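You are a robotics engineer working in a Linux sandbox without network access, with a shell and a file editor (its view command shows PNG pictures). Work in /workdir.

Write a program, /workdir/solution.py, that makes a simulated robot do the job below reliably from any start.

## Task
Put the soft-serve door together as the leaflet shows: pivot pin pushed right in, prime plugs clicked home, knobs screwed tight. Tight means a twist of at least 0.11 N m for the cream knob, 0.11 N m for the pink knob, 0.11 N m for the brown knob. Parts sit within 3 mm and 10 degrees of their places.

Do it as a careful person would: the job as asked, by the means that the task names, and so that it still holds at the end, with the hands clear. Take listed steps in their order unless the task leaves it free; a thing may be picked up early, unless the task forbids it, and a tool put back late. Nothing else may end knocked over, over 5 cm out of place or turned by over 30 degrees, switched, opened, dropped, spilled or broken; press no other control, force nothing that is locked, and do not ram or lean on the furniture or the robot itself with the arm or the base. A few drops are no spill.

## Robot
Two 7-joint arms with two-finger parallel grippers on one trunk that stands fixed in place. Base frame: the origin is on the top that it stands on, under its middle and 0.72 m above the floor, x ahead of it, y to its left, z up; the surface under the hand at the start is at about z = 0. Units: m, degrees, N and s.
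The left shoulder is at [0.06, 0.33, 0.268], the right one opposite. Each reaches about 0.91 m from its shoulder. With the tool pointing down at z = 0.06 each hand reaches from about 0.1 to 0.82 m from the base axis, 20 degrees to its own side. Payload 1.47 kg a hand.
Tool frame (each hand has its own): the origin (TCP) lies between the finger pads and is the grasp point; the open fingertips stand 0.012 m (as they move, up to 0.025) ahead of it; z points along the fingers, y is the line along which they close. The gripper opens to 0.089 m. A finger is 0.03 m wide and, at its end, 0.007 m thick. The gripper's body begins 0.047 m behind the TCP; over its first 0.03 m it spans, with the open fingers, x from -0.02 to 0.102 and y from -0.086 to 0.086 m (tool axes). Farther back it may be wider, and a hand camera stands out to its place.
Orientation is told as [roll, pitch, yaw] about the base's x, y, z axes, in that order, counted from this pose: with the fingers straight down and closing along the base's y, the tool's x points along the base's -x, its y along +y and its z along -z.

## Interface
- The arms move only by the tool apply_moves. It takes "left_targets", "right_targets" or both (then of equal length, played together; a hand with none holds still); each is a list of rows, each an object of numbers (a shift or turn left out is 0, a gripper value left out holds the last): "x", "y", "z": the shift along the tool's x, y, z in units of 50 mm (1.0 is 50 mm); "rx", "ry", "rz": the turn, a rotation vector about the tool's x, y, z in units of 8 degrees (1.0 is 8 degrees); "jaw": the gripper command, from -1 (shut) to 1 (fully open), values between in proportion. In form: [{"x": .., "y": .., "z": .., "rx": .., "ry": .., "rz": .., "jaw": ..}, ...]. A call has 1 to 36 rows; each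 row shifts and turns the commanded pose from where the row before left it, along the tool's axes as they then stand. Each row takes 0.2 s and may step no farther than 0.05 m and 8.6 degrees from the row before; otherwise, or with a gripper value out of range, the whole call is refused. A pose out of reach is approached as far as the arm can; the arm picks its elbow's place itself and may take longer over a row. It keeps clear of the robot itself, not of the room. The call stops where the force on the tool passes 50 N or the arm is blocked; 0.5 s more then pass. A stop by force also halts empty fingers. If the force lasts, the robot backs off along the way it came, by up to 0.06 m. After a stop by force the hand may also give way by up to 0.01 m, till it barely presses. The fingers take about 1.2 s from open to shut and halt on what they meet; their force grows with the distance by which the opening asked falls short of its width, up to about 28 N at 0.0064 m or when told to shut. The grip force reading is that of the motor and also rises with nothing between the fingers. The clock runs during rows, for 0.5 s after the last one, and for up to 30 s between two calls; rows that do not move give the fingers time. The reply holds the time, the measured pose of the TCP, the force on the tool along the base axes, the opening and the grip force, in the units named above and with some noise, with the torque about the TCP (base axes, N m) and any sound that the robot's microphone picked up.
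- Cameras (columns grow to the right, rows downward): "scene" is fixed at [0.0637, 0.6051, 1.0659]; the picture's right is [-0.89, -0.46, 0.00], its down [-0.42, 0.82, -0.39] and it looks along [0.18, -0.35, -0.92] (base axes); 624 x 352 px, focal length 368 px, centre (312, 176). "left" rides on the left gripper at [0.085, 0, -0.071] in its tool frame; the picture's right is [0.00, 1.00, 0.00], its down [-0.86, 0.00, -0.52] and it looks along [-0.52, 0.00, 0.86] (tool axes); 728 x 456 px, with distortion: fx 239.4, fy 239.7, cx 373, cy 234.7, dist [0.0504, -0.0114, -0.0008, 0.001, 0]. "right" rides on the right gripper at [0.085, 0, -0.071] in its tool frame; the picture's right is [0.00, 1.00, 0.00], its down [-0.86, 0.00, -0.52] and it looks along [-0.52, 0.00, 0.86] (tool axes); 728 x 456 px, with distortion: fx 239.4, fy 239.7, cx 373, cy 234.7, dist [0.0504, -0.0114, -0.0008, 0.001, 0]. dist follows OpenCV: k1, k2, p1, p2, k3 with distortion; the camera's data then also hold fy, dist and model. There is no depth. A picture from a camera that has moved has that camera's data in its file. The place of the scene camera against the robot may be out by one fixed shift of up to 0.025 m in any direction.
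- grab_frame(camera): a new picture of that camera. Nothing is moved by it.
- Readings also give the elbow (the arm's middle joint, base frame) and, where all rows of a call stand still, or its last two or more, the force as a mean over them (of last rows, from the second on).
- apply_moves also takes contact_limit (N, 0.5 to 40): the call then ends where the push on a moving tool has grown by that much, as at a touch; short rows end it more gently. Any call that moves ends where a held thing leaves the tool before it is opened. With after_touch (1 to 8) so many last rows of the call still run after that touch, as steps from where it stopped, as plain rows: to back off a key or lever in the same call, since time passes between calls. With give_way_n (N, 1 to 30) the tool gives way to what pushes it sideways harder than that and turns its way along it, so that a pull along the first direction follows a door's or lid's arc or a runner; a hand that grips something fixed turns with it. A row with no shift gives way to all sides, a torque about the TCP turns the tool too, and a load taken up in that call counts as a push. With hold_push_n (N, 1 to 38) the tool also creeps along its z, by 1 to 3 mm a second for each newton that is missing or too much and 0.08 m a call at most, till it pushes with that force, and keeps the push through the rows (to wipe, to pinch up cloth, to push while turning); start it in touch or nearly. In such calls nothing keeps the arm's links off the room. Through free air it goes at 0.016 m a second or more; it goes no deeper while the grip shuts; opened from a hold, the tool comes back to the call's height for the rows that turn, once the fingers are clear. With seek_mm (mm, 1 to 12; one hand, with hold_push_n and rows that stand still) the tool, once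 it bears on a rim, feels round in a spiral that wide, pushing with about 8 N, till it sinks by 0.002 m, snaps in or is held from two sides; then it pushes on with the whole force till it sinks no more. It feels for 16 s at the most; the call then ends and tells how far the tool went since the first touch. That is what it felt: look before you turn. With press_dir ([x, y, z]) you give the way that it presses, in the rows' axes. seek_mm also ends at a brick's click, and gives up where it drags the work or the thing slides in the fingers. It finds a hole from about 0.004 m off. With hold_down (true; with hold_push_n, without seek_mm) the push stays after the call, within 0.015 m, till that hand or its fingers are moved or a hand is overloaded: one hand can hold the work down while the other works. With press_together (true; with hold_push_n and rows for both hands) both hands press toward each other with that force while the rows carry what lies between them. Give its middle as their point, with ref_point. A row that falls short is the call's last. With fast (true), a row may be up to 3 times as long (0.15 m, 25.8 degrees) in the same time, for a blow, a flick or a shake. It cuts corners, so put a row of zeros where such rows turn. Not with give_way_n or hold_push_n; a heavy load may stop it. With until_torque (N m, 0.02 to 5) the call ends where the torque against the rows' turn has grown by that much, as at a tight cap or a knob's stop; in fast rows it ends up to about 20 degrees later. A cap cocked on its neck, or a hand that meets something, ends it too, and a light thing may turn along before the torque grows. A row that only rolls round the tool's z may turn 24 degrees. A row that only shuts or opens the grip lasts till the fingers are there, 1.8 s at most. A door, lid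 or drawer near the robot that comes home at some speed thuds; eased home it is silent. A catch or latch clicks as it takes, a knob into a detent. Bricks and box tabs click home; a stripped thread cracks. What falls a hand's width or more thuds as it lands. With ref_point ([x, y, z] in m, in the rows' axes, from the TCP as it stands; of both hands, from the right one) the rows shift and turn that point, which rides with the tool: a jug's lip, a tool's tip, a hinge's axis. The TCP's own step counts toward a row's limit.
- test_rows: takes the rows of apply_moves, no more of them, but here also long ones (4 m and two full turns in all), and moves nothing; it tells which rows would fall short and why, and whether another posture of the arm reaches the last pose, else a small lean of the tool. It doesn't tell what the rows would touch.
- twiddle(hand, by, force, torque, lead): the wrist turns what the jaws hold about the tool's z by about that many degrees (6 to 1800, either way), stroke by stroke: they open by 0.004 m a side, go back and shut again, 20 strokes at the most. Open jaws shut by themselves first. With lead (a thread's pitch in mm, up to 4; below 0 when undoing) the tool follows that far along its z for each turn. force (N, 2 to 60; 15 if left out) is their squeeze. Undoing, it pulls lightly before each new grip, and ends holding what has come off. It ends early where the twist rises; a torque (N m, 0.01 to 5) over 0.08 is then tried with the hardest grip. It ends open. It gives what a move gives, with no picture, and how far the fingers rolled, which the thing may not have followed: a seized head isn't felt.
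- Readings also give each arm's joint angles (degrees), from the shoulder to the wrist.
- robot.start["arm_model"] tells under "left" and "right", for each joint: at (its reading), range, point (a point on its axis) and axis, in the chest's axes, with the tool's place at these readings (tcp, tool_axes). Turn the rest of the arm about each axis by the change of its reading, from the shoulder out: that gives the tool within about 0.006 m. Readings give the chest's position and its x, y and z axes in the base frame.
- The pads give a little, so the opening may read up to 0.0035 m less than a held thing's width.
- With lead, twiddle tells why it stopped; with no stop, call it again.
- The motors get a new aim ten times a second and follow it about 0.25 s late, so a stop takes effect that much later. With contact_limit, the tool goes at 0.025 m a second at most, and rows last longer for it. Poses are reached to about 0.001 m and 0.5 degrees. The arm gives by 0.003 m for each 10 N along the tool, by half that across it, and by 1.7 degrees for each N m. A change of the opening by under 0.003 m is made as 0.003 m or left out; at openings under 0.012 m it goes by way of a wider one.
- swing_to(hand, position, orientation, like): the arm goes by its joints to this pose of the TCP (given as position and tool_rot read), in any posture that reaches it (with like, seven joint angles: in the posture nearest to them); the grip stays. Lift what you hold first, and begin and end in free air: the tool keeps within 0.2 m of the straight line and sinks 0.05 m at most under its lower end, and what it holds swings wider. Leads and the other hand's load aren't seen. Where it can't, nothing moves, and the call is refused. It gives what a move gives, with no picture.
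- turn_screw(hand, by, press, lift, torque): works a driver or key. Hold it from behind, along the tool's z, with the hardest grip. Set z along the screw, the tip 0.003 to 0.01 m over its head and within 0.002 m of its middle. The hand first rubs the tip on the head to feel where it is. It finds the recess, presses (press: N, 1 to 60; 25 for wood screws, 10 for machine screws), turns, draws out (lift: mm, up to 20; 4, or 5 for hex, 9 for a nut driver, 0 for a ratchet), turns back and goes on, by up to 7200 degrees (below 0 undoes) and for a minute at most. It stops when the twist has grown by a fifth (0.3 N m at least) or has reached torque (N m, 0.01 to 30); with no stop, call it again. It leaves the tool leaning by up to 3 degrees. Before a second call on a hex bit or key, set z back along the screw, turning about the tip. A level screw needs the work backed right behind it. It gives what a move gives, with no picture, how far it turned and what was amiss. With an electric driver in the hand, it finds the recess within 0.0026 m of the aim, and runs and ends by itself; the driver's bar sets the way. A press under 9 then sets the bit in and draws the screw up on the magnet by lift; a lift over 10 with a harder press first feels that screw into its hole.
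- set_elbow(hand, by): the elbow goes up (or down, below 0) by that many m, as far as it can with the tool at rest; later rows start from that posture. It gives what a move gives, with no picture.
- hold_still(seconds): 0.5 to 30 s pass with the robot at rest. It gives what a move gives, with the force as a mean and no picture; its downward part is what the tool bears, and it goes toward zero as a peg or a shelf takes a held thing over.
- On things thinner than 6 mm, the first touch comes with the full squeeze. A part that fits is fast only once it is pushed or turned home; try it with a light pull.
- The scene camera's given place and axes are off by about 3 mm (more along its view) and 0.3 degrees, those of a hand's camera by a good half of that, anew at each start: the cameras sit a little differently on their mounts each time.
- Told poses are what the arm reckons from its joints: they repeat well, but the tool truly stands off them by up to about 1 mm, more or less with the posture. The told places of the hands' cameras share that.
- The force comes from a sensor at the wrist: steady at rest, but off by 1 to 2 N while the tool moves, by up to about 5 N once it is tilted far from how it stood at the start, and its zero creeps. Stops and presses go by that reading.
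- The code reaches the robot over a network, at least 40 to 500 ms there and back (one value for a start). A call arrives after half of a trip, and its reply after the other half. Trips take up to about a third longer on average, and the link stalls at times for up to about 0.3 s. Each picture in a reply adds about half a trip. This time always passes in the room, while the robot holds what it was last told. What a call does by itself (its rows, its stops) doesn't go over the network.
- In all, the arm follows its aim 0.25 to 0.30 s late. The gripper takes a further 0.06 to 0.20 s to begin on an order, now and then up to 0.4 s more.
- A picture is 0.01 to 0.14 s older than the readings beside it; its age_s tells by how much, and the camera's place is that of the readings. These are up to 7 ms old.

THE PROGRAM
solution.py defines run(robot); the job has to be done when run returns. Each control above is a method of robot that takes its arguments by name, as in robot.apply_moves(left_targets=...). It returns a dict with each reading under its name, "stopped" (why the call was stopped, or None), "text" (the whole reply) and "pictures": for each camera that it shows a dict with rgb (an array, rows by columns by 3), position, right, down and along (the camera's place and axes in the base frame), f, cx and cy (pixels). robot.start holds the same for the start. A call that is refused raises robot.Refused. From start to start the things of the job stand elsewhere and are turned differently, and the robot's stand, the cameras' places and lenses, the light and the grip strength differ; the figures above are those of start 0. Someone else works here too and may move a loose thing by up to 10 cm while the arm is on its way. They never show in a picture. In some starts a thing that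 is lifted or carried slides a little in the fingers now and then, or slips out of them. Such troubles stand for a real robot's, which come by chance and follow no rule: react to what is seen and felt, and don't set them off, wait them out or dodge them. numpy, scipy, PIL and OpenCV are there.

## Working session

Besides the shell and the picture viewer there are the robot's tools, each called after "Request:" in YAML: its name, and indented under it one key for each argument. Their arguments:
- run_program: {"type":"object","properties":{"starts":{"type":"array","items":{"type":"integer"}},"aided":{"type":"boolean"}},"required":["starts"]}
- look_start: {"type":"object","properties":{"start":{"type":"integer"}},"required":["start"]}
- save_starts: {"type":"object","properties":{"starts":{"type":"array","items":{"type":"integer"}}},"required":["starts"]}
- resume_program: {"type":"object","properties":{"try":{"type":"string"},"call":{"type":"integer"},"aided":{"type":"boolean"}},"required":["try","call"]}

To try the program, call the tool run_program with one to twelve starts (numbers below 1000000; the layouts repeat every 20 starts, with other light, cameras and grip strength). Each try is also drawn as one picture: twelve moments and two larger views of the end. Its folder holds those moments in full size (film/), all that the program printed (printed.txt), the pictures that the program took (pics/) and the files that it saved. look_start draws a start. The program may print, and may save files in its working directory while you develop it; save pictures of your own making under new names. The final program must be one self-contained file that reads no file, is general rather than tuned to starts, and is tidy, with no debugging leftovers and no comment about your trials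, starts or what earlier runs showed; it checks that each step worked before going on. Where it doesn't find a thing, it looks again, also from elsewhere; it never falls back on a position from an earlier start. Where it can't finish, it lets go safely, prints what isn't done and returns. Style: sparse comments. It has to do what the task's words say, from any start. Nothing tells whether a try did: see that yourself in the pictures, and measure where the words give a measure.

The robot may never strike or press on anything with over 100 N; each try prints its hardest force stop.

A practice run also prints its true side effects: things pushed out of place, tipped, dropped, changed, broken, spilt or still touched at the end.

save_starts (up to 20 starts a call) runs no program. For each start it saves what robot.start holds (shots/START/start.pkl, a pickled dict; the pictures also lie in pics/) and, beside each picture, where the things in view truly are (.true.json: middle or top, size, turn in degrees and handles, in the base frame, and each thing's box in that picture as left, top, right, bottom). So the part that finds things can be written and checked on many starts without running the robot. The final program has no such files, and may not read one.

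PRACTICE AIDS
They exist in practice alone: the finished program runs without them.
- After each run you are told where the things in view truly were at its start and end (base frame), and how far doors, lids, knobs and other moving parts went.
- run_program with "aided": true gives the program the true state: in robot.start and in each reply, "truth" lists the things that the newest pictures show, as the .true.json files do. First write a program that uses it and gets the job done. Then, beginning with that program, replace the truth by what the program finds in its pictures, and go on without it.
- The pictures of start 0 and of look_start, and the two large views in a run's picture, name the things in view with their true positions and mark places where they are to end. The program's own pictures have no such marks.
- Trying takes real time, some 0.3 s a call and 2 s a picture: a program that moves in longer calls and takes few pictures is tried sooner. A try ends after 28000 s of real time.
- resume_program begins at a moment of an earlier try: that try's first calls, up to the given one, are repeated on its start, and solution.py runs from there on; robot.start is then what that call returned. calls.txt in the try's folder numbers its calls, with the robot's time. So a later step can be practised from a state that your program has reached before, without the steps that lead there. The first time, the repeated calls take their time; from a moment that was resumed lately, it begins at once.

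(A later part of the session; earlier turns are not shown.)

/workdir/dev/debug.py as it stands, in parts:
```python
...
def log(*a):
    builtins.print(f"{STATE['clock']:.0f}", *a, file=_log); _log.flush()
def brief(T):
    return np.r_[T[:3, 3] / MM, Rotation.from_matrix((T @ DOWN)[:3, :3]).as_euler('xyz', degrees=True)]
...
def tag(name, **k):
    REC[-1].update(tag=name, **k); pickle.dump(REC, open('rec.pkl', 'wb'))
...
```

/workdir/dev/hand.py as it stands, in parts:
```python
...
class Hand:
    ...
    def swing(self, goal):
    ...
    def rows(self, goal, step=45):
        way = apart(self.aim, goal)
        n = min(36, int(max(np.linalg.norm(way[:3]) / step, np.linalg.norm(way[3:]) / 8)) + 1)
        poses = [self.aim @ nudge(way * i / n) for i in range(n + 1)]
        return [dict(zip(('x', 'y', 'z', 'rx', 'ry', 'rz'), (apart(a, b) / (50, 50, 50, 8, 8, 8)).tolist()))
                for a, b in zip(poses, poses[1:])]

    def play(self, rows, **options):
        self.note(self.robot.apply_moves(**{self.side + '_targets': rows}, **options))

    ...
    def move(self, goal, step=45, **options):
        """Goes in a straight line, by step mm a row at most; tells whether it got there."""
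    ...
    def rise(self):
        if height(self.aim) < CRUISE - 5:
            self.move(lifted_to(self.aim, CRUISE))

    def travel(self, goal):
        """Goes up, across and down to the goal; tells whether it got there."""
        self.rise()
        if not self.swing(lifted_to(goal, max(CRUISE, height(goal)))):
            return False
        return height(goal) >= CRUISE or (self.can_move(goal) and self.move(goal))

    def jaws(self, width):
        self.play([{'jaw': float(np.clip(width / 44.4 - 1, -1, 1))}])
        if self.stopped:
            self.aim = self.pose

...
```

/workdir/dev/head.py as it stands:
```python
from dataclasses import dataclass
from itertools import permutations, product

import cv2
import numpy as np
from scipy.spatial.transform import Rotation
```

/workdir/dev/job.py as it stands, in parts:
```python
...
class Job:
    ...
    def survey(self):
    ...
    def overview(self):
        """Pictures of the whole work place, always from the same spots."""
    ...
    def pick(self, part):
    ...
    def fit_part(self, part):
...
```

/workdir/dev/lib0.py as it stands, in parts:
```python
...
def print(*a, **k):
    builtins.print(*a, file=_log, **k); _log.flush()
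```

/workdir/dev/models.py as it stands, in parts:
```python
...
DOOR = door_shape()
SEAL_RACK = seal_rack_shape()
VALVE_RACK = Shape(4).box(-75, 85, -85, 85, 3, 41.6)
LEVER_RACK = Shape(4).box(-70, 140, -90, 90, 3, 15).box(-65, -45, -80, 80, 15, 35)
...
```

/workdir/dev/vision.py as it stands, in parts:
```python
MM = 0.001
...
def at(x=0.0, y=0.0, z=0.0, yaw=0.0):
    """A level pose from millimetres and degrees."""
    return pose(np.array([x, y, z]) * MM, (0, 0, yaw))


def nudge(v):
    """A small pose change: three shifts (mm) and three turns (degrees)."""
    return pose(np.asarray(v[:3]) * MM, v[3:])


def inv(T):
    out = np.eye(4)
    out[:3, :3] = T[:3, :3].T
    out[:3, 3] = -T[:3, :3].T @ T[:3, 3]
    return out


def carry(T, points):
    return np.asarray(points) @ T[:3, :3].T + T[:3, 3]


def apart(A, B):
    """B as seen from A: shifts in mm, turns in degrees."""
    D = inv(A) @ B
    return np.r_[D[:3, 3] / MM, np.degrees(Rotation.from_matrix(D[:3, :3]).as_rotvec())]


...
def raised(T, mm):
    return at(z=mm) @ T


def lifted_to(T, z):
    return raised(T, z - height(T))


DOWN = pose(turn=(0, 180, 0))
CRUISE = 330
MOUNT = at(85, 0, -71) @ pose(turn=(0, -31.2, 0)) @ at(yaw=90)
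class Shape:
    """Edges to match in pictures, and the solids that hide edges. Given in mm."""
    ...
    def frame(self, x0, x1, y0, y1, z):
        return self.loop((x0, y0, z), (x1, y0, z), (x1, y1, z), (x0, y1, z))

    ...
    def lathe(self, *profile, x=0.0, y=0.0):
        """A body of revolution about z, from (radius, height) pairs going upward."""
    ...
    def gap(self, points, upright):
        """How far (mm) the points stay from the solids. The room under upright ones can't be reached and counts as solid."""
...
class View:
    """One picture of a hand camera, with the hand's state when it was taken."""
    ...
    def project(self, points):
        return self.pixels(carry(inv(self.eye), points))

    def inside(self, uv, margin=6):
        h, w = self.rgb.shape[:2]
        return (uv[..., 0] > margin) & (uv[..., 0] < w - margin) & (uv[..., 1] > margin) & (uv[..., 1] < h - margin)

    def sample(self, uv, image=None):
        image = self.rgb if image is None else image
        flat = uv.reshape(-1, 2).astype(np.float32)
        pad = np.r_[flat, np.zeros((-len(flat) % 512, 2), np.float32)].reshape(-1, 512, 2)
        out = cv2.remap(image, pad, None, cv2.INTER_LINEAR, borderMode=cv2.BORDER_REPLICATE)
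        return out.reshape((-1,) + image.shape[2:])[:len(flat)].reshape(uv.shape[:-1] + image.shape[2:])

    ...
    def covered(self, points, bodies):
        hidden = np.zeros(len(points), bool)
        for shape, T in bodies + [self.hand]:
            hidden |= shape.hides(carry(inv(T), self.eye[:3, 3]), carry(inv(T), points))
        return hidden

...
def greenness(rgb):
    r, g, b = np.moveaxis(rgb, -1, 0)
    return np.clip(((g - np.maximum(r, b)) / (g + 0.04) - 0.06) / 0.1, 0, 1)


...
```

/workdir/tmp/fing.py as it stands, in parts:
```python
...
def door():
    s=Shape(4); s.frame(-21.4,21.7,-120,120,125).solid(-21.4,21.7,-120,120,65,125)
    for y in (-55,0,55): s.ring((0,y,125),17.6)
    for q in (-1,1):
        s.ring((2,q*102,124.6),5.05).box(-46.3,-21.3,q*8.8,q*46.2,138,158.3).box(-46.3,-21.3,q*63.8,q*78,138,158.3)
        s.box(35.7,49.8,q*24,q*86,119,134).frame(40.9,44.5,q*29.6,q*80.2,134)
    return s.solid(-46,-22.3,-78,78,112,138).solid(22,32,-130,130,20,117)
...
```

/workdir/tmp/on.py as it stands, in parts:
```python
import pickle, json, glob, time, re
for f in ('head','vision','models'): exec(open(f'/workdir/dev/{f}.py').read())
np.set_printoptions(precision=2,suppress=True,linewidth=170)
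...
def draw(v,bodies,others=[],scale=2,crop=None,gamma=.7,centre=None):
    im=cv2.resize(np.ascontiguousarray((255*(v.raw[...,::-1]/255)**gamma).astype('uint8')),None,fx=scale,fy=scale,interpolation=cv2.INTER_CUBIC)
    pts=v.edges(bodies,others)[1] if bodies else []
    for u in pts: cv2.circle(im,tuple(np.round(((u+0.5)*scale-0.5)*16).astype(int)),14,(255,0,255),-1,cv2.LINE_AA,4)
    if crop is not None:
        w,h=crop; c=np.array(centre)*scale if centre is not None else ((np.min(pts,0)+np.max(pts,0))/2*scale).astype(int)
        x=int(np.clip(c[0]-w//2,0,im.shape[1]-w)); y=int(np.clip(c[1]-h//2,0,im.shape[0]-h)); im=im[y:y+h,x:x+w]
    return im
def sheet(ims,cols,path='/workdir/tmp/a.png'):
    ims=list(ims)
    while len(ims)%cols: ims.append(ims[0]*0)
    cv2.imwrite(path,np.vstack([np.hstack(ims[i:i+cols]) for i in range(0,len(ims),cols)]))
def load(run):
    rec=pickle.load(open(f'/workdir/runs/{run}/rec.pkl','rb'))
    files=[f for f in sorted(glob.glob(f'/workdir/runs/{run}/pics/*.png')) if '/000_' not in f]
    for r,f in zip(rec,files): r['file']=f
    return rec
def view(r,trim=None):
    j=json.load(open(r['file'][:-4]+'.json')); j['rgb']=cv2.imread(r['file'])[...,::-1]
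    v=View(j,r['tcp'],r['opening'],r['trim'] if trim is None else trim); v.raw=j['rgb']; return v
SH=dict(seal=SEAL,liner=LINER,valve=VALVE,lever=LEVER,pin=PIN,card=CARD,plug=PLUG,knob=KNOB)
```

```bash
cd /workdir && cat >> dev/debug.py <<'E'
def drop(job, part, grip, seat, rng):
    hand = job.hand
    a = lifted_to(hand.aim, CRUISE); b = lifted_to(job.door.frame @ seat @ grip, CRUISE)
    mode = rng.uniform(); jaw = (part.kind.spread + 6) / 44.4 - 1
    if mode < 0.25:
        hand.move(raised(hand.aim, rng.uniform(0, 120))); rows = hand.rows(a)
    elif mode < 0.88:
        hand.rise(); u = rng.uniform(0, 0.8)
        pa, pb = complex(*(a[:2, 3] - hand.base)), complex(*(b[:2, 3] - hand.base))
        def along(u):
            p = pa * (pb / pa) ** u
            T = a @ nudge(apart(a, b) * u); T[:2, 3] = hand.base + (p.real, p.imag); return T
        hand.swing(along(u)); rows = hand.rows(along(u + 0.3), 30)
    else:
        hand.travel(at(20, rng.uniform(-15, 15)) @ b); rows = hand.rows(raised(hand.aim, -20), 10)
    rows[0]['jaw'] = jaw
    hand.play(rows); hand.aim = hand.pose
    log('DROP', part.name, round(mode, 2), brief(hand.pose)[:3])
def state(job):
    return dict(frames={s.name: s.frame for s in (job.door, *job.racks)}, where={p.name: (s.name, T) for s in (job.door, *job.racks) for p, T in s.parts.items()})
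E
cat > dev/e22.py <<'E'


def run(robot):
    job = Job(robot)
    job.survey(); tag('over', spot=REC[-1]['spot'], state=state(job))
    hand = job.hand
    rng = np.random.default_rng(int(abs(job.racks[0].frame[0, 3]) * 1e6))
    for i, part in enumerate(job.todo[:19]):
        log('PART', part.name)
        try:
            if i in (0, 3, 6, 9, 12, 13, 15, 18):
                try:
                    grip, seat, short = job.pick(part)
                    drop(job, part, grip, seat, rng)
                except Lost: pass
                robot.hold_still(seconds=4)
                hand.rise(); hand.jaws(89); job.overview(); tag('over', spot=REC[-1]['spot'], state=state(job), lost=part.name)
            elif i in (1, 2, 4, 5, 7, 10, 14):
                job.fit_part(part)
        except (Trouble, robot.Refused) as t:
            log('TROUBLE', t); hand.jaws(part.kind.spread)
E
./mk.sh head.py debug.py vision.py models.py hand.py job.py e22.py
```

```text
(no output)
```

Request:
run_program:
  starts: [41,45,48,54]
  aided: true

```text
start 41: the program ran to its end; ended at 738 s after 537 calls; force stops 0; side effects: none; picture: runs/039_start41/film.png
truly, at the start (base frame, m): spout seal middle [0.327, 0.556, 0.021], turned -109.0 degrees; spout liner middle [0.108, 0.602, 0.052], turned -76.0 degrees; draw valve middle [0.055, 0.589, 0.048], turned -76.0 degrees; draw lever middle [0.201, 0.009, 0.042], turned -77.0 degrees; spout seal middle [0.309, 0.504, 0.021], turned -109.0 degrees; spout liner middle [0.121, 0.549, 0.052], turned -76.0 degrees; draw valve middle [0.067, 0.536, 0.048], turned -76.0 degrees; draw lever middle [0.213, -0.044, 0.042], turned -77.0 degrees; spout seal middle [0.291, 0.452, 0.021], turned -109.0 degrees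; spout liner middle [0.134, 0.495, 0.052], turned -76.0 degrees; draw valve middle [0.08, 0.482, 0.048], turned -76.0 degrees; draw lever middle [0.225, -0.098, 0.042], turned -77.0 degrees; pivot pin middle [0.321, -0.023, 0.032], turned 26.0 degrees; vanilla card middle [0.153, -0.099, 0.045], turned -77.0 degrees; chocolate card middle [0.136, -0.021, 0.045], turned -77.0 degrees; cream knob middle [0.266, -0.032, 0.039], turned -77.0 degrees
truly, at the end (base frame, m): spout seal middle [0.236, 0.195, 0.124], turned 51.0 degrees; spout liner middle [0.235, 0.523, 0.014], turned -150.0 degrees; draw valve middle [0.155, 0.448, 0.012], turned -69.0 degrees; draw lever middle [0.251, 0.205, 0.125], turned 119.0 degrees; spout seal middle [0.235, 0.251, 0.124], turned -89.0 degrees; spout liner middle [0.236, 0.25, 0.091], turned -90.0 degrees; draw valve middle [0.236, 0.25, 0.122], turned -90.0 degrees; draw lever middle [0.218, 0.25, 0.173], turned -90.0 degrees; spout seal middle [0.237, 0.195, 0.128], turned -110.0 degrees; spout liner middle [0.236, 0.195, 0.095], turned -79.0 degrees; draw valve middle [0.08, 0.482, 0.048], turned -76.0 degrees; draw lever middle [0.225, -0.098, 0.042], turned -77.0 degrees; pivot pin middle [0.278, 0.015, 0.018], turned -161.0 degrees; vanilla card middle [0.322, 0.387, 0.005], turned -42.0 degrees; chocolate card middle [0.278, 0.195, 0.152], turned -90.0 degrees; cream knob middle [0.266, -0.032, 0.039], turned -77.0 degrees

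start 45: the program ran to its end; ended at 719 s after 457 calls; force stops 0; side effects: none; picture: runs/039_start45/film.png
truly, at the start (base frame, m): spout seal middle [0.384, 0.039, 0.021], turned -109.0 degrees; spout liner middle [0.215, 0.117, 0.052], turned -88.0 degrees; draw valve middle [0.16, 0.115, 0.048], turned -88.0 degrees; draw lever middle [0.192, -0.467, 0.042], turned -98.0 degrees; spout seal middle [0.366, -0.013, 0.021], turned -109.0 degrees; spout liner middle [0.217, 0.062, 0.052], turned -88.0 degrees; draw valve middle [0.162, 0.06, 0.048], turned -88.0 degrees; draw lever middle [0.184, -0.522, 0.042], turned -98.0 degrees; spout seal middle [0.348, -0.064, 0.021], turned -109.0 degrees; spout liner middle [0.219, 0.007, 0.052], turned -88.0 degrees; draw valve middle [0.164, 0.005, 0.048], turned -88.0 degrees; draw lever middle [0.176, -0.576, 0.042], turned -98.0 degrees; pivot pin middle [0.292, -0.541, 0.032], turned 5.0 degrees; vanilla card middle [0.108, -0.551, 0.045], turned -98.0 degrees; chocolate card middle [0.12, -0.472, 0.045], turned -98.0 degrees; cream knob middle [0.238, -0.53, 0.039], turned -98.0 degrees
truly, at the end (base frame, m): spout seal middle [0.388, 0.05, 0.018], turned 70.0 degrees; spout liner middle [0.31, -0.024, 0.014], turned 157.0 degrees; draw valve middle [0.19, 0.207, 0.041], turned 77.0 degrees; spout seal middle [0.235, -0.25, 0.124], turned -90.0 degrees; spout liner middle [0.236, -0.25, 0.091], turned -89.0 degrees; draw valve middle [0.236, -0.25, 0.122], turned -90.0 degrees; draw lever middle [0.218, -0.249, 0.173], turned -90.0 degrees; spout seal middle [0.235, -0.304, 0.124], turned -88.0 degrees; spout liner middle [0.235, -0.305, 0.091], turned -90.0 degrees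; draw valve middle [0.164, 0.005, 0.048], turned -88.0 degrees; draw lever middle [0.175, -0.577, 0.042], turned -100.0 degrees; pivot pin middle [0.204, -0.574, 0.02], turned 14.0 degrees; vanilla card middle [0.332, -0.274, 0.002], turned -75.0 degrees; chocolate card middle [0.278, -0.305, 0.152], turned -90.0 degrees; cream knob middle [0.238, -0.53, 0.039], turned -98.0 degrees; pink knob middle [0.325, -0.294, 0.015], turned -151.0 degrees

start 48: the program ran to its end; ended at 728 s after 495 calls; force stops 0; side effects: none; picture: runs/039_start48/film.png
truly, at the start (base frame, m): spout seal middle [0.384, 0.522, 0.021], turned -95.0 degrees; spout liner middle [0.125, 0.579, 0.052], turned -89.0 degrees; draw valve middle [0.07, 0.578, 0.048], turned -89.0 degrees; draw lever middle [0.23, -0.028, 0.042], turned -88.0 degrees; spout seal middle [0.379, 0.467, 0.021], turned -95.0 degrees; spout liner middle [0.126, 0.524, 0.052], turned -89.0 degrees; draw valve middle [0.071, 0.523, 0.048], turned -89.0 degrees; draw lever middle [0.233, -0.083, 0.042], turned -88.0 degrees; spout seal middle [0.375, 0.412, 0.021], turned -95.0 degrees; spout liner middle [0.127, 0.469, 0.052], turned -89.0 degrees; draw valve middle [0.072, 0.468, 0.048], turned -89.0 degrees; draw lever middle [0.235, -0.138, 0.042], turned -88.0 degrees; pivot pin middle [0.342, -0.082, 0.032], turned 16.0 degrees; vanilla card middle [0.164, -0.126, 0.045], turned -88.0 degrees; chocolate card middle [0.161, -0.046, 0.045], turned -88.0 degrees; cream knob middle [0.287, -0.081, 0.039], turned -88.0 degrees
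truly, at the end (base frame, m): spout seal middle [0.383, 0.521, 0.021], turned 100.0 degrees; spout liner middle [0.306, 0.518, 0.014], turned -130.0 degrees; draw valve middle [0.235, 0.495, 0.012], turned -113.0 degrees; draw lever middle [0.179, -0.021, 0.053], turned -118.0 degrees; spout seal middle [0.236, 0.251, 0.124], turned -79.0 degrees; spout liner middle [0.236, 0.25, 0.091], turned -90.0 degrees; draw valve middle [0.236, 0.25, 0.122], turned -92.0 degrees; draw lever middle [0.218, 0.249, 0.173], turned -90.0 degrees; spout seal middle [0.235, 0.195, 0.124], turned -89.0 degrees; spout liner middle [0.235, 0.196, 0.091], turned -108.0 degrees; draw valve middle [0.072, 0.468, 0.048], turned -89.0 degrees; draw lever middle [0.235, -0.139, 0.042], turned -91.0 degrees; pivot pin middle [0.244, -0.047, 0.018], turned 9.0 degrees; vanilla card middle [0.164, -0.125, 0.045], turned -88.0 degrees; chocolate card middle [0.277, 0.195, 0.152], turned -90.0 degrees; cream knob middle [0.288, -0.08, 0.039], turned -88.0 degrees

start 54: the program ran to its end; ended at 1058 s after 637 calls; force stops 0; side effects: none; picture: runs/039_start54/film.png
truly, at the start (base frame, m): spout seal middle [0.327, 0.18, 0.021], turned -89.0 degrees; spout liner middle [0.189, 0.196, 0.052], turned -71.0 degrees; draw valve middle [0.136, 0.178, 0.048], turned -71.0 degrees; draw lever middle [0.209, -0.424, 0.042], turned -71.0 degrees; spout seal middle [0.327, 0.125, 0.021], turned -89.0 degrees; spout liner middle [0.206, 0.144, 0.052], turned -71.0 degrees; draw valve middle [0.154, 0.126, 0.048], turned -71.0 degrees; draw lever middle [0.227, -0.476, 0.042], turned -71.0 degrees; spout seal middle [0.328, 0.07, 0.021], turned -89.0 degrees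; spout liner middle [0.224, 0.091, 0.052], turned -71.0 degrees; draw valve middle [0.172, 0.074, 0.048], turned -71.0 degrees; draw lever middle [0.245, -0.528, 0.042], turned -71.0 degrees; pivot pin middle [0.332, -0.444, 0.032], turned 33.0 degrees; vanilla card middle [0.173, -0.537, 0.045], turned -71.0 degrees; chocolate card middle [0.148, -0.461, 0.045], turned -71.0 degrees; cream knob middle [0.279, -0.459, 0.039], turned -71.0 degrees
truly, at the end (base frame, m): spout seal middle [0.325, 0.202, 0.013], turned 97.0 degrees; spout liner middle [0.26, -0.125, 0.138], turned 6.0 degrees; draw valve middle [0.208, 0.025, 0.012], turned -62.0 degrees; draw lever middle [0.25, -0.109, 0.149], turned -5.0 degrees; spout seal middle [0.235, -0.15, 0.124], turned -91.0 degrees; spout liner middle [0.234, -0.15, 0.091], turned -103.0 degrees; draw valve middle [0.234, -0.15, 0.122], turned -90.0 degrees; draw lever middle [0.219, -0.151, 0.173], turned -91.0 degrees; spout seal middle [0.236, -0.205, 0.124], turned -95.0 degrees; spout liner middle [0.235, -0.205, 0.091], turned -90.0 degrees; draw valve middle [0.172, 0.074, 0.048], turned -71.0 degrees; draw lever middle [0.245, -0.528, 0.042], turned -71.0 degrees; pivot pin middle [0.336, -0.445, 0.034], turned -170.0 degrees; vanilla card middle [0.173, -0.536, 0.045], turned -71.0 degrees; chocolate card middle [0.278, -0.206, 0.152], turned -90.0 degrees; cream knob middle [0.279, -0.459, 0.039], turned -71.0 degrees
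```

```bash
cd /workdir
cat > tmp/d.py <<'E'
exec(open('/workdir/tmp/on.py').read())
RACK={'door':DOOR,'seal rack':SEAL_RACK,'valve rack':VALVE_RACK,'lever rack':LEVER_RACK}
def sets(run):
    out=[];cur={}
    for r in load(run):
        if r['tag']=='over':
            cur[r['spot']]=r
            if 'state' in r: out.append(dict(views=cur,state=r['state'],lost=r.get('lost'))); cur={}
    return out
def bodies_of(state):
    F=state['frames']
    return [(RACK[n],T) for n,T in F.items()], {p:(SH[p.split()[-1]],F[s]@T) for p,(s,T) in state['where'].items()}
E
cat > tmp/t14.py <<'E'
exec(open('/workdir/tmp/d.py').read())
S=sets('039_start45'); print([s['lost'] for s in S])
ims=[]
for k in (4,7):
  for spot in list(S[0]['views'])[:4]:
    a,b=view(S[k-1]['views'][spot]),view(S[k]['views'][spot])
    print(apart(a.eye,b.eye))
    d=np.abs(a.rgb-b.rgb).max(2)/(np.maximum(a.rgb,b.rgb).mean(2)+0.15)
    im=(b.raw[...,::-1]*0.7).astype('uint8').copy(); im[...,2]=np.maximum(im[...,2],np.clip(d/0.25,0,1)*255*(d>0.06))
    ims.append(cv2.resize(im,None,fx=.68,fy=.68,interpolation=cv2.INTER_AREA))
sheet(ims,4)
E
python3 tmp/t14.py
```

```text
[None, 'left seal', 'left liner', 'left valve', 'left lever', 'pivot pin', 'vanilla card', 'left plug', 'pink knob']
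[ 0.37 -0.81 -0.74 -0.06  0.07  0.01]
[ 0.65 -0.23  0.15 -0.1   0.08 -0.  ]
[ 0.15 -0.14  0.41 -0.08  0.07 -0.02]
[ 1.29  0.81  0.1  -0.05  0.06  0.  ]
[ 0.56  1.03  0.19 -0.02 -0.21 -0.19]
[ 2.09  0.59  0.16 -0.09 -0.11 -0.17]
[ 0.02  0.05  0.66 -0.1  -0.07 -0.15]
[-0.79 -1.19  0.45 -0.07 -0.1  -0.12]
```

View /workdir/tmp/a.png

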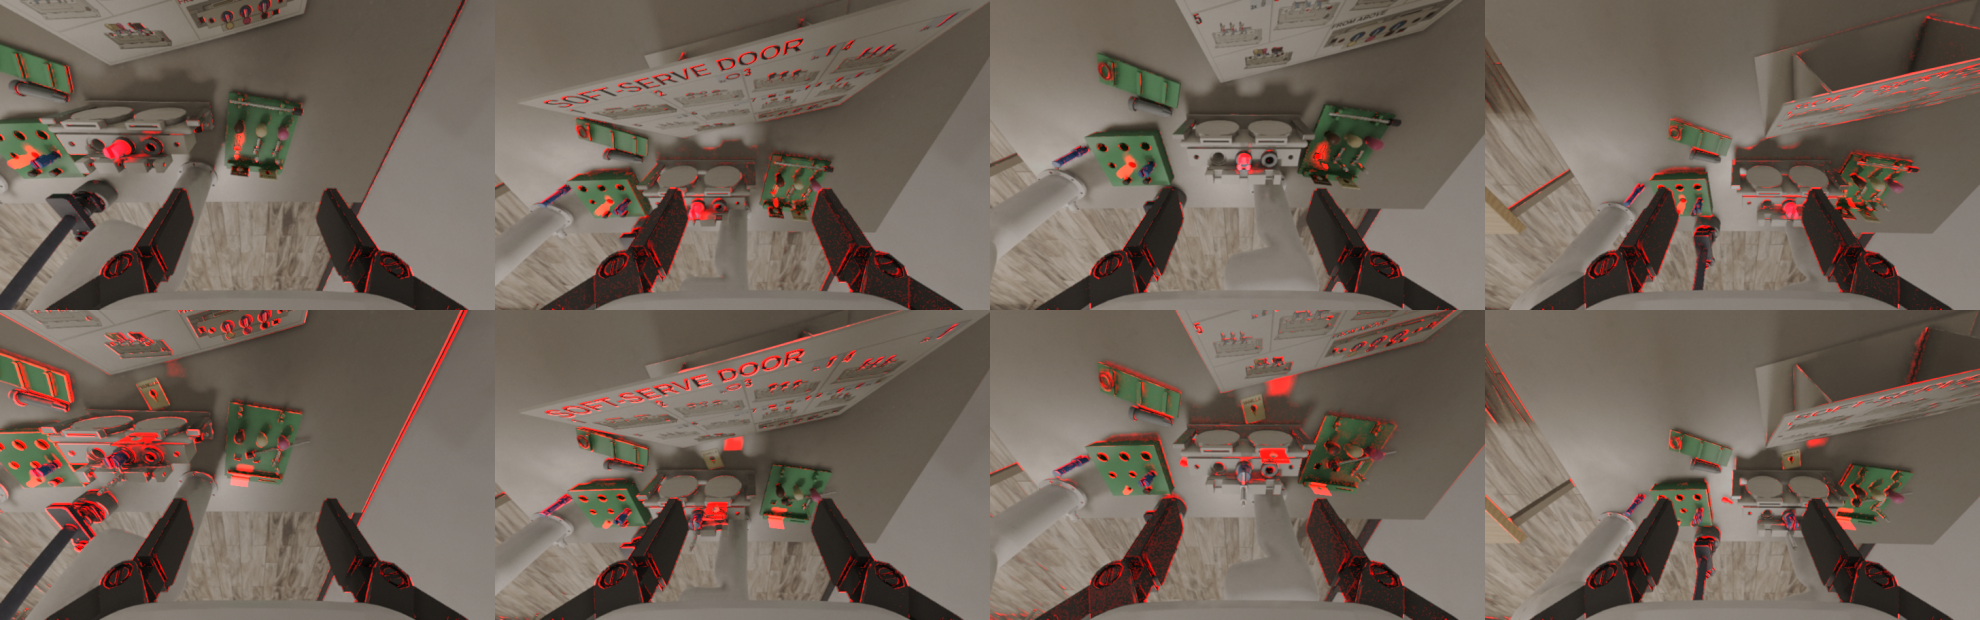

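```bash
cd /workdir && cat > tmp/t15.py <<'E'
exec(open('/workdir/tmp/d.py').read())
import itertools
for s in (0,1,5,14):
    t=json.load(open(glob.glob(f'/workdir/shots/{s}/pics/*scene*.true.json')[0])) if glob.glob(f'/workdir/shots/{s}/pics/*scene*.true.json') else []
    print([x for x in (t if isinstance(t,list) else t.get('things',[])) if 'leaflet' in x['name']])
def fake(x,y,yaw,w,z=360):
    T=at(x,y,z,yaw)@DOWN@MOUNT
    return View(dict(rgb=np.zeros((456,728,3)),right=T[:3,0],down=T[:3,1],along=T[:3,2],f=239.4,cx=373,cy=234.7),np.array([x,y,z])*MM,w,np.eye(4))
COL=Shape().lathe((50,0),(50,300),x=60,y=330).lathe((50,0),(50,300),x=60,y=-330)
lay=[]
for run in ('039_start41','039_start45','039_start48','039_start54'):
    st=sets(run)[0]['state']; a,b=bodies_of(st); B=a+list(b.values())+[(COL,np.eye(4))]; y0=st['frames']['door'][1,3]*1000
    P=np.mgrid[0:401:20,-440:441:20,10:11].reshape(3,-1).T+(0,y0,0); P=P*MM
    ok=np.array([min(sh.gap(carry(inv(T),p[None]),True) for sh,T in B)>8 for p in P])
    lay.append((B,y0,P[ok]))
cands=[(x,y,yaw) for x in (240,300,360,420) for y in (-330,-220,-110,0,110,220,330) for yaw in (180,)]
for w in (0,89):
    vis={}
    for c in cands:
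        o=[]
        for B,y0,P in lay:
            v=fake(c[0],y0+c[1],c[2],w); uv=v.project(P); o.append(v.inside(uv,20)&~v.covered(P,B)&(np.linalg.norm(P-v.eye[:3,3],axis=1)<.62))
        vis[c]=np.concatenate(o).astype(int)
    def sc(S): n=sum(vis[c] for c in S); return (n>=2).mean(),(n>=3).mean(),(n>=1).mean()
    res=[]
    for a,b in itertools.combinations([c for c in cands if c[1]>0],2):
        for m in [c for c in cands if c[1]==0]:
            S=[a,b,m,(a[0],-a[1],180),(b[0],-b[1],180)]; res.append((np.round(sc(S),2).tolist(),a,b,m))
    print(w,sorted(res,key=lambda r:-sum(r[0]))[:4])
E
python3 tmp/t15.py; ls shots/0 shots/0/pics
```

```text
[]
[]
[]
[]
0 [([0.95, 0.74, 0.99], (240, 220, 180), (240, 330, 180), (240, 0, 180)), ([0.91, 0.75, 0.99], (240, 110, 180), (240, 330, 180), (240, 0, 180)), ([0.91, 0.74, 0.96], (240, 110, 180), (240, 220, 180), (240, 0, 180)), ([0.93, 0.7, 0.98], (240, 330, 180), (300, 220, 180), (240, 0, 180))]
89 [([0.96, 0.75, 0.99], (240, 220, 180), (240, 330, 180), (240, 0, 180)), ([0.92, 0.75, 0.99], (240, 110, 180), (240, 330, 180), (240, 0, 180)), ([0.95, 0.73, 0.98], (240, 220, 180), (300, 330, 180), (240, 0, 180)), ([0.94, 0.74, 0.98], (240, 330, 180), (300, 220, 180), (240, 0, 180))]
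shots/0:
pics
start.pkl

shots/0/pics:
000_left.json
000_left.png
000_left.true.json
000_right.json
000_right.png
000_right.true.json
000_scene.json
000_scene.png
000_scene.true.json
```

```bash
cd /workdir && python3 - <<'E'
import json,glob
for s in range(20):
    for f in sorted(glob.glob(f'/workdir/shots/{s}/pics/*.true.json')):
        t=json.load(open(f)); t=t if isinstance(t,list) else [x for v in t.values() if isinstance(v,list) for x in v if isinstance(x,dict)]
        l=[x for x in t if 'leaflet' in x['name']]
        if l: print(s,{k:v for k,v in l[0].items() if k!='box'}); break
E
python3 - <<'E'
import pickle,glob
seen={}
for f in glob.glob('/workdir/runs/03[39]*/rec.pkl'):
    for r in pickle.load(open(f,'rb')):
        for t in r['truth'] or []:
            k=t['name'] if 'leaflet' not in t['name'] else 'leaflet'+f[18:29]
            if k not in seen: seen[k]=t; print(k,t['centre'],t['size'],t['yaw'])
E
```

```text
spout seal [0.344, 0.632, 0.021] [0.034, 0.034, 0.004] -114.0
spout liner [0.194, 0.575, 0.052] [0.034, 0.034, 0.09] -108.0
draw valve [0.142, 0.592, 0.048] [0.025, 0.025, 0.082] -108.0
draw lever [0.167, -0.015, 0.042] [0.016, 0.049, 0.071] -75.0
pivot pin [0.288, -0.042, 0.032] [0.018, 0.018, 0.174] 29.0
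vanilla card [0.124, -0.126, 0.045] [0.05, 0.003, 0.06] -75.0
chocolate card [0.103, -0.049, 0.045] [0.05, 0.003, 0.06] -75.0
cream knob [0.234, -0.054, 0.039] [0.026, 0.026, 0.048] -75.0
pink knob [0.249, -0.107, 0.039] [0.026, 0.026, 0.048] -75.0
brown knob [0.241, -0.022, 0.039] [0.026, 0.026, 0.048] -59.0
prime plug [0.105, 0.569, 0.039] [0.018, 0.018, 0.04] -109.0
leafletstart30/rec [0.521, 0.276, 0.133] [0.42, 0.193, 0.265] -86.0
valve rack [0.148, 0.524, 0.021] [0.17, 0.16, 0.041] -109.0
lever rack [0.285, -0.087, 0.018] [0.18, 0.21, 0.035] -116.0
seal rest [0.324, 0.512, 0.01] [0.17, 0.06, 0.019] -104.0
leafletstart31/rec [0.492, -0.348, 0.133] [0.42, 0.193, 0.265] -77.0
```

```bash
cd /workdir && cat > dev/search.py <<'E'


def novelty(before, now):
    """For each pixel, how surely it shows something that the earlier picture from the same spot doesn't."""
    h, w = now.rgb.shape[:2]
    rays = now.rays(np.stack(np.meshgrid(np.arange(w), np.arange(h)), -1))
    ground = now.eye[:3, 3] + rays * (0.05 - now.eye[2, 3]) / np.minimum(rays[:, 2:], -0.1)
    old, near = before.sample(before.project(ground).reshape(h, w, 2)), np.ones((3, 3))
    change = np.maximum(cv2.erode(old, near) - now.rgb, now.rgb - cv2.dilate(old, near)).max(2) / (old.mean(2) + 0.15)
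    return cv2.dilate(np.clip((change - 0.04) / 0.08, 0, 1) * (1 - greenness(now.rgb)), near)


def newcomers(pairs, bodies, middle):
    """Clouds of points that look new from all sides, the largest first. pairs holds earlier and later pictures."""
    points = np.mgrid[-60:600:5, -600:600:5, 3:170:6].reshape(3, -1).T * MM + (0, middle, 0)
    signs = []
    for before, now in pairs:
        uv = now.project(points)
        signs.append(np.where(now.inside(uv), now.sample(uv, novelty(before, now)), np.nan))
    keep = np.nansum(signs, 0) > 1.4
    points, signs = points[keep], np.array(signs)[:, keep]
    signs[[now.covered(points, bodies) for _, now in pairs]] = np.nan
    weight = np.maximum(np.nansum(signs, 0) - 2 * np.nansum(1 - signs, 0) - 1, 0)
    points, weight, clouds = points[weight > 0], weight[weight > 0], []
    while len(points) and len(clouds) < 6:
        distance = np.linalg.norm(points[:, None] - points[::len(points) // 300 + 1], axis=2)
        near = distance[:, (weight @ (distance < 0.03)).argmax()] < 0.07
        clouds.append((points[near], weight[near]))
        points, weight = points[~near], weight[~near]
    return clouds
E
sed -i "s/for f in ('head','vision','models')/for f in ('head','vision','models','search')/" tmp/on.py
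cat > tmp/t16.py <<'E'
exec(open('/workdir/tmp/d.py').read())
ims=[]
for run in ('039_start41','039_start45','039_start48','039_start54'):
    S=sets(run); 
    for k in range(1,len(S)):
        t0=time.time()
        pairs=[(view(S[k-1]['views'][s]),view(S[k]['views'][s])) for s in S[k]['views'] if s in S[k-1]['views']]
        a,b=bodies_of(S[k]['state'])
        cl=newcomers(pairs,a+list(b.values()),S[k]['state']['frames']['door'][1,3])
        C=[(w@p/w.sum()*1000).round().astype(int).tolist()+[int(w.sum())] for p,w in cl]
        sort=S[k]['lost'].split()[-1]
        def tr(s): return {tuple((np.array(t['centre'])*1000).round().astype(int).tolist()) for r in s['views'].values() for t in r['truth'] if sort in t['name']}
        known=[carry(T,(0,0,0.02))*1000 for n,(sh,T) in b.items() if sort in n]
        new=[t for t in tr(S[k]) if all(np.linalg.norm(np.subtract(t,o)[:2])>2 for o in list(tr(S[k-1]))+known)]
        print(run[-2:],S[k]['lost'],new[:2],C[:4],round(time.time()-t0))
        if C:
            c=np.array(C[0][:3])*MM; v=min((p[1] for p in pairs),key=lambda v:np.linalg.norm(v.project(c[None])[0]-(373,150)))
            im=draw(v,[],scale=2,crop=(240,200),centre=v.project(c[None])[0]); cv2.circle(im,(120,100),3,(255,0,255))
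        else: im=np.zeros((200,240,3),'uint8')
        cv2.putText(im,run[-2:]+S[k]['lost'],(2,14),0,.5,(0,255,255),1); ims.append(im)
sheet(ims,8)
E
python3 tmp/t16.py
```

```text
41 left seal [(237, 198, 125)] [[239, 198, 135, 219], [85, 296, 10, 0], [32, -2, 35, 0]] 2
41 left liner [(235, 523, 14)] [[244, 523, 25, 3987], [239, 232, 137, 611], [92, 617, 74, 309], [271, 477, 66, 28]] 2
41 left valve [(152, 453, 12)] [[241, 222, 145, 1907], [150, 450, 22, 1459], [41, 601, 72, 309], [85, 512, 68, 23]] 2
41 left lever [(252, 199, 125)] [[238, 224, 151, 1212], [217, 295, 143, 10], [74, 287, 3, 2], [577, 201, 93, 1]] 2
41 pivot pin [(278, 15, 18)] [[266, 70, 21, 581], [292, -18, 22, 239], [338, -113, 22, 131], [231, 255, 155, 91]] 2
41 vanilla card [(322, 387, 5)] [[325, 380, 20, 3298], [148, -108, 51, 783], [116, -167, 10, 74], [98, 310, 59, 23]] 5
41 left plug [(257, 411, 10)] [[130, -29, 54, 1401], [150, 446, 18, 1177], [272, 196, 149, 547], [261, 416, 18, 180]] 14
41 pink knob [(229, 194, 19)] [[570, 385, 72, 10], [540, 460, 145, 1], [81, 486, 78, 1], [278, 224, 153, 1]] 2
45 left seal [(388, 50, 18)] [[392, 47, 24, 262], [23, 9, 31, 0]] 1
45 left liner [(310, -24, 14)] [[319, -23, 25, 3134], [236, -263, 136, 339], [201, 137, 68, 56], [333, -66, 79, 23]] 2
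45 left valve [(190, 207, 41)] [[191, 207, 40, 2770], [237, -274, 146, 1777], [215, 173, 96, 139], [134, 159, 43, 35]] 2
45 left lever [(756, -87, 7)] [[236, -255, 154, 348], [508, -330, 148, 3], [280, -215, 111, 0], [509, -399, 98, 0]] 1
45 pivot pin [(204, -574, 20)] [[194, -524, 26, 516], [250, -629, 22, 282], [222, -250, 158, 99], [205, -586, 18, 19]] 1
45 vanilla card [(332, -274, 2)] [[333, -272, 18, 2447], [102, -553, 53, 1059], [60, -579, 5, 21], [260, -253, 129, 4]] 1
45 left plug [] [[387, -336, 17, 958], [107, -475, 48, 1213], [198, -83, 31, 821], [280, -305, 149, 440]] 2
45 pink knob [] [[325, -293, 19, 1771], [214, -590, 34, 136], [205, -300, 147, 0]] 1
48 left seal [(382, 521, 21)] [] 1
48 left liner [(306, 518, 14)] [[317, 510, 17, 1754], [96, 616, 55, 585], [240, 220, 136, 402], [48, 665, 8, 81]] 1
48 left valve [(235, 495, 12)] [[242, 495, 23, 2613], [242, 224, 146, 2121], [58, 595, 71, 50], [91, 501, 65, 27]] 2
48 left lever [(179, -21, 53)] [[179, -23, 42, 688], [236, 248, 154, 431], [215, 320, 135, 0]] 1
48 pivot pin [(244, -47, 18)] [[242, 25, 17, 713], [348, -170, 25, 175], [223, 249, 156, 49], [249, -64, 24, 52]] 1
48 vanilla card [] [[170, 215, 129, 0]] 1
48 left plug [] [[158, -49, 60, 1424], [281, 196, 149, 364], [390, 170, 8, 87], [130, 519, 47, 47]] 1
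48 pink knob [] [[288, -106, 30, 529], [218, 293, 139, 16], [97, 327, 17, 2], [313, -84, 103, 1]] 1
54 left seal [(325, 201, 13)] [[329, 204, 19, 296]] 1
54 left liner [(236, -144, 139)] [[241, -155, 144, 4168], [229, -97, 138, 126], [175, 211, 74, 106]] 2
54 left valve [(208, 25, 12)] [[253, -147, 145, 5025], [363, -160, 17, 1112], [212, 25, 23, 1065], [253, -85, 138, 125]] 2
54 left lever [(229, -450, 27)] [[216, -446, 31, 1146], [232, -148, 152, 671], [259, -419, 91, 3]] 1
54 pivot pin [(336, -446, 36)] [[244, -124, 147, 1403], [320, -379, 40, 69], [-4, 281, 144, 118], [276, -164, 143, 52]] 3
54 vanilla card [] [[-38, -579, 142, 6], [120, -321, 27, 1], [-8, -185, 3, 1]] 2
54 left plug [] [[143, -465, 53, 1821], [390, -228, 14, 494], [283, -205, 150, 358], [110, -496, 7, 26]] 1
54 pink knob [] [[423, -94, 18, 1805], [588, -391, 22, 29], [571, -274, 143, 26], [521, -355, 51, 31]] 1
```

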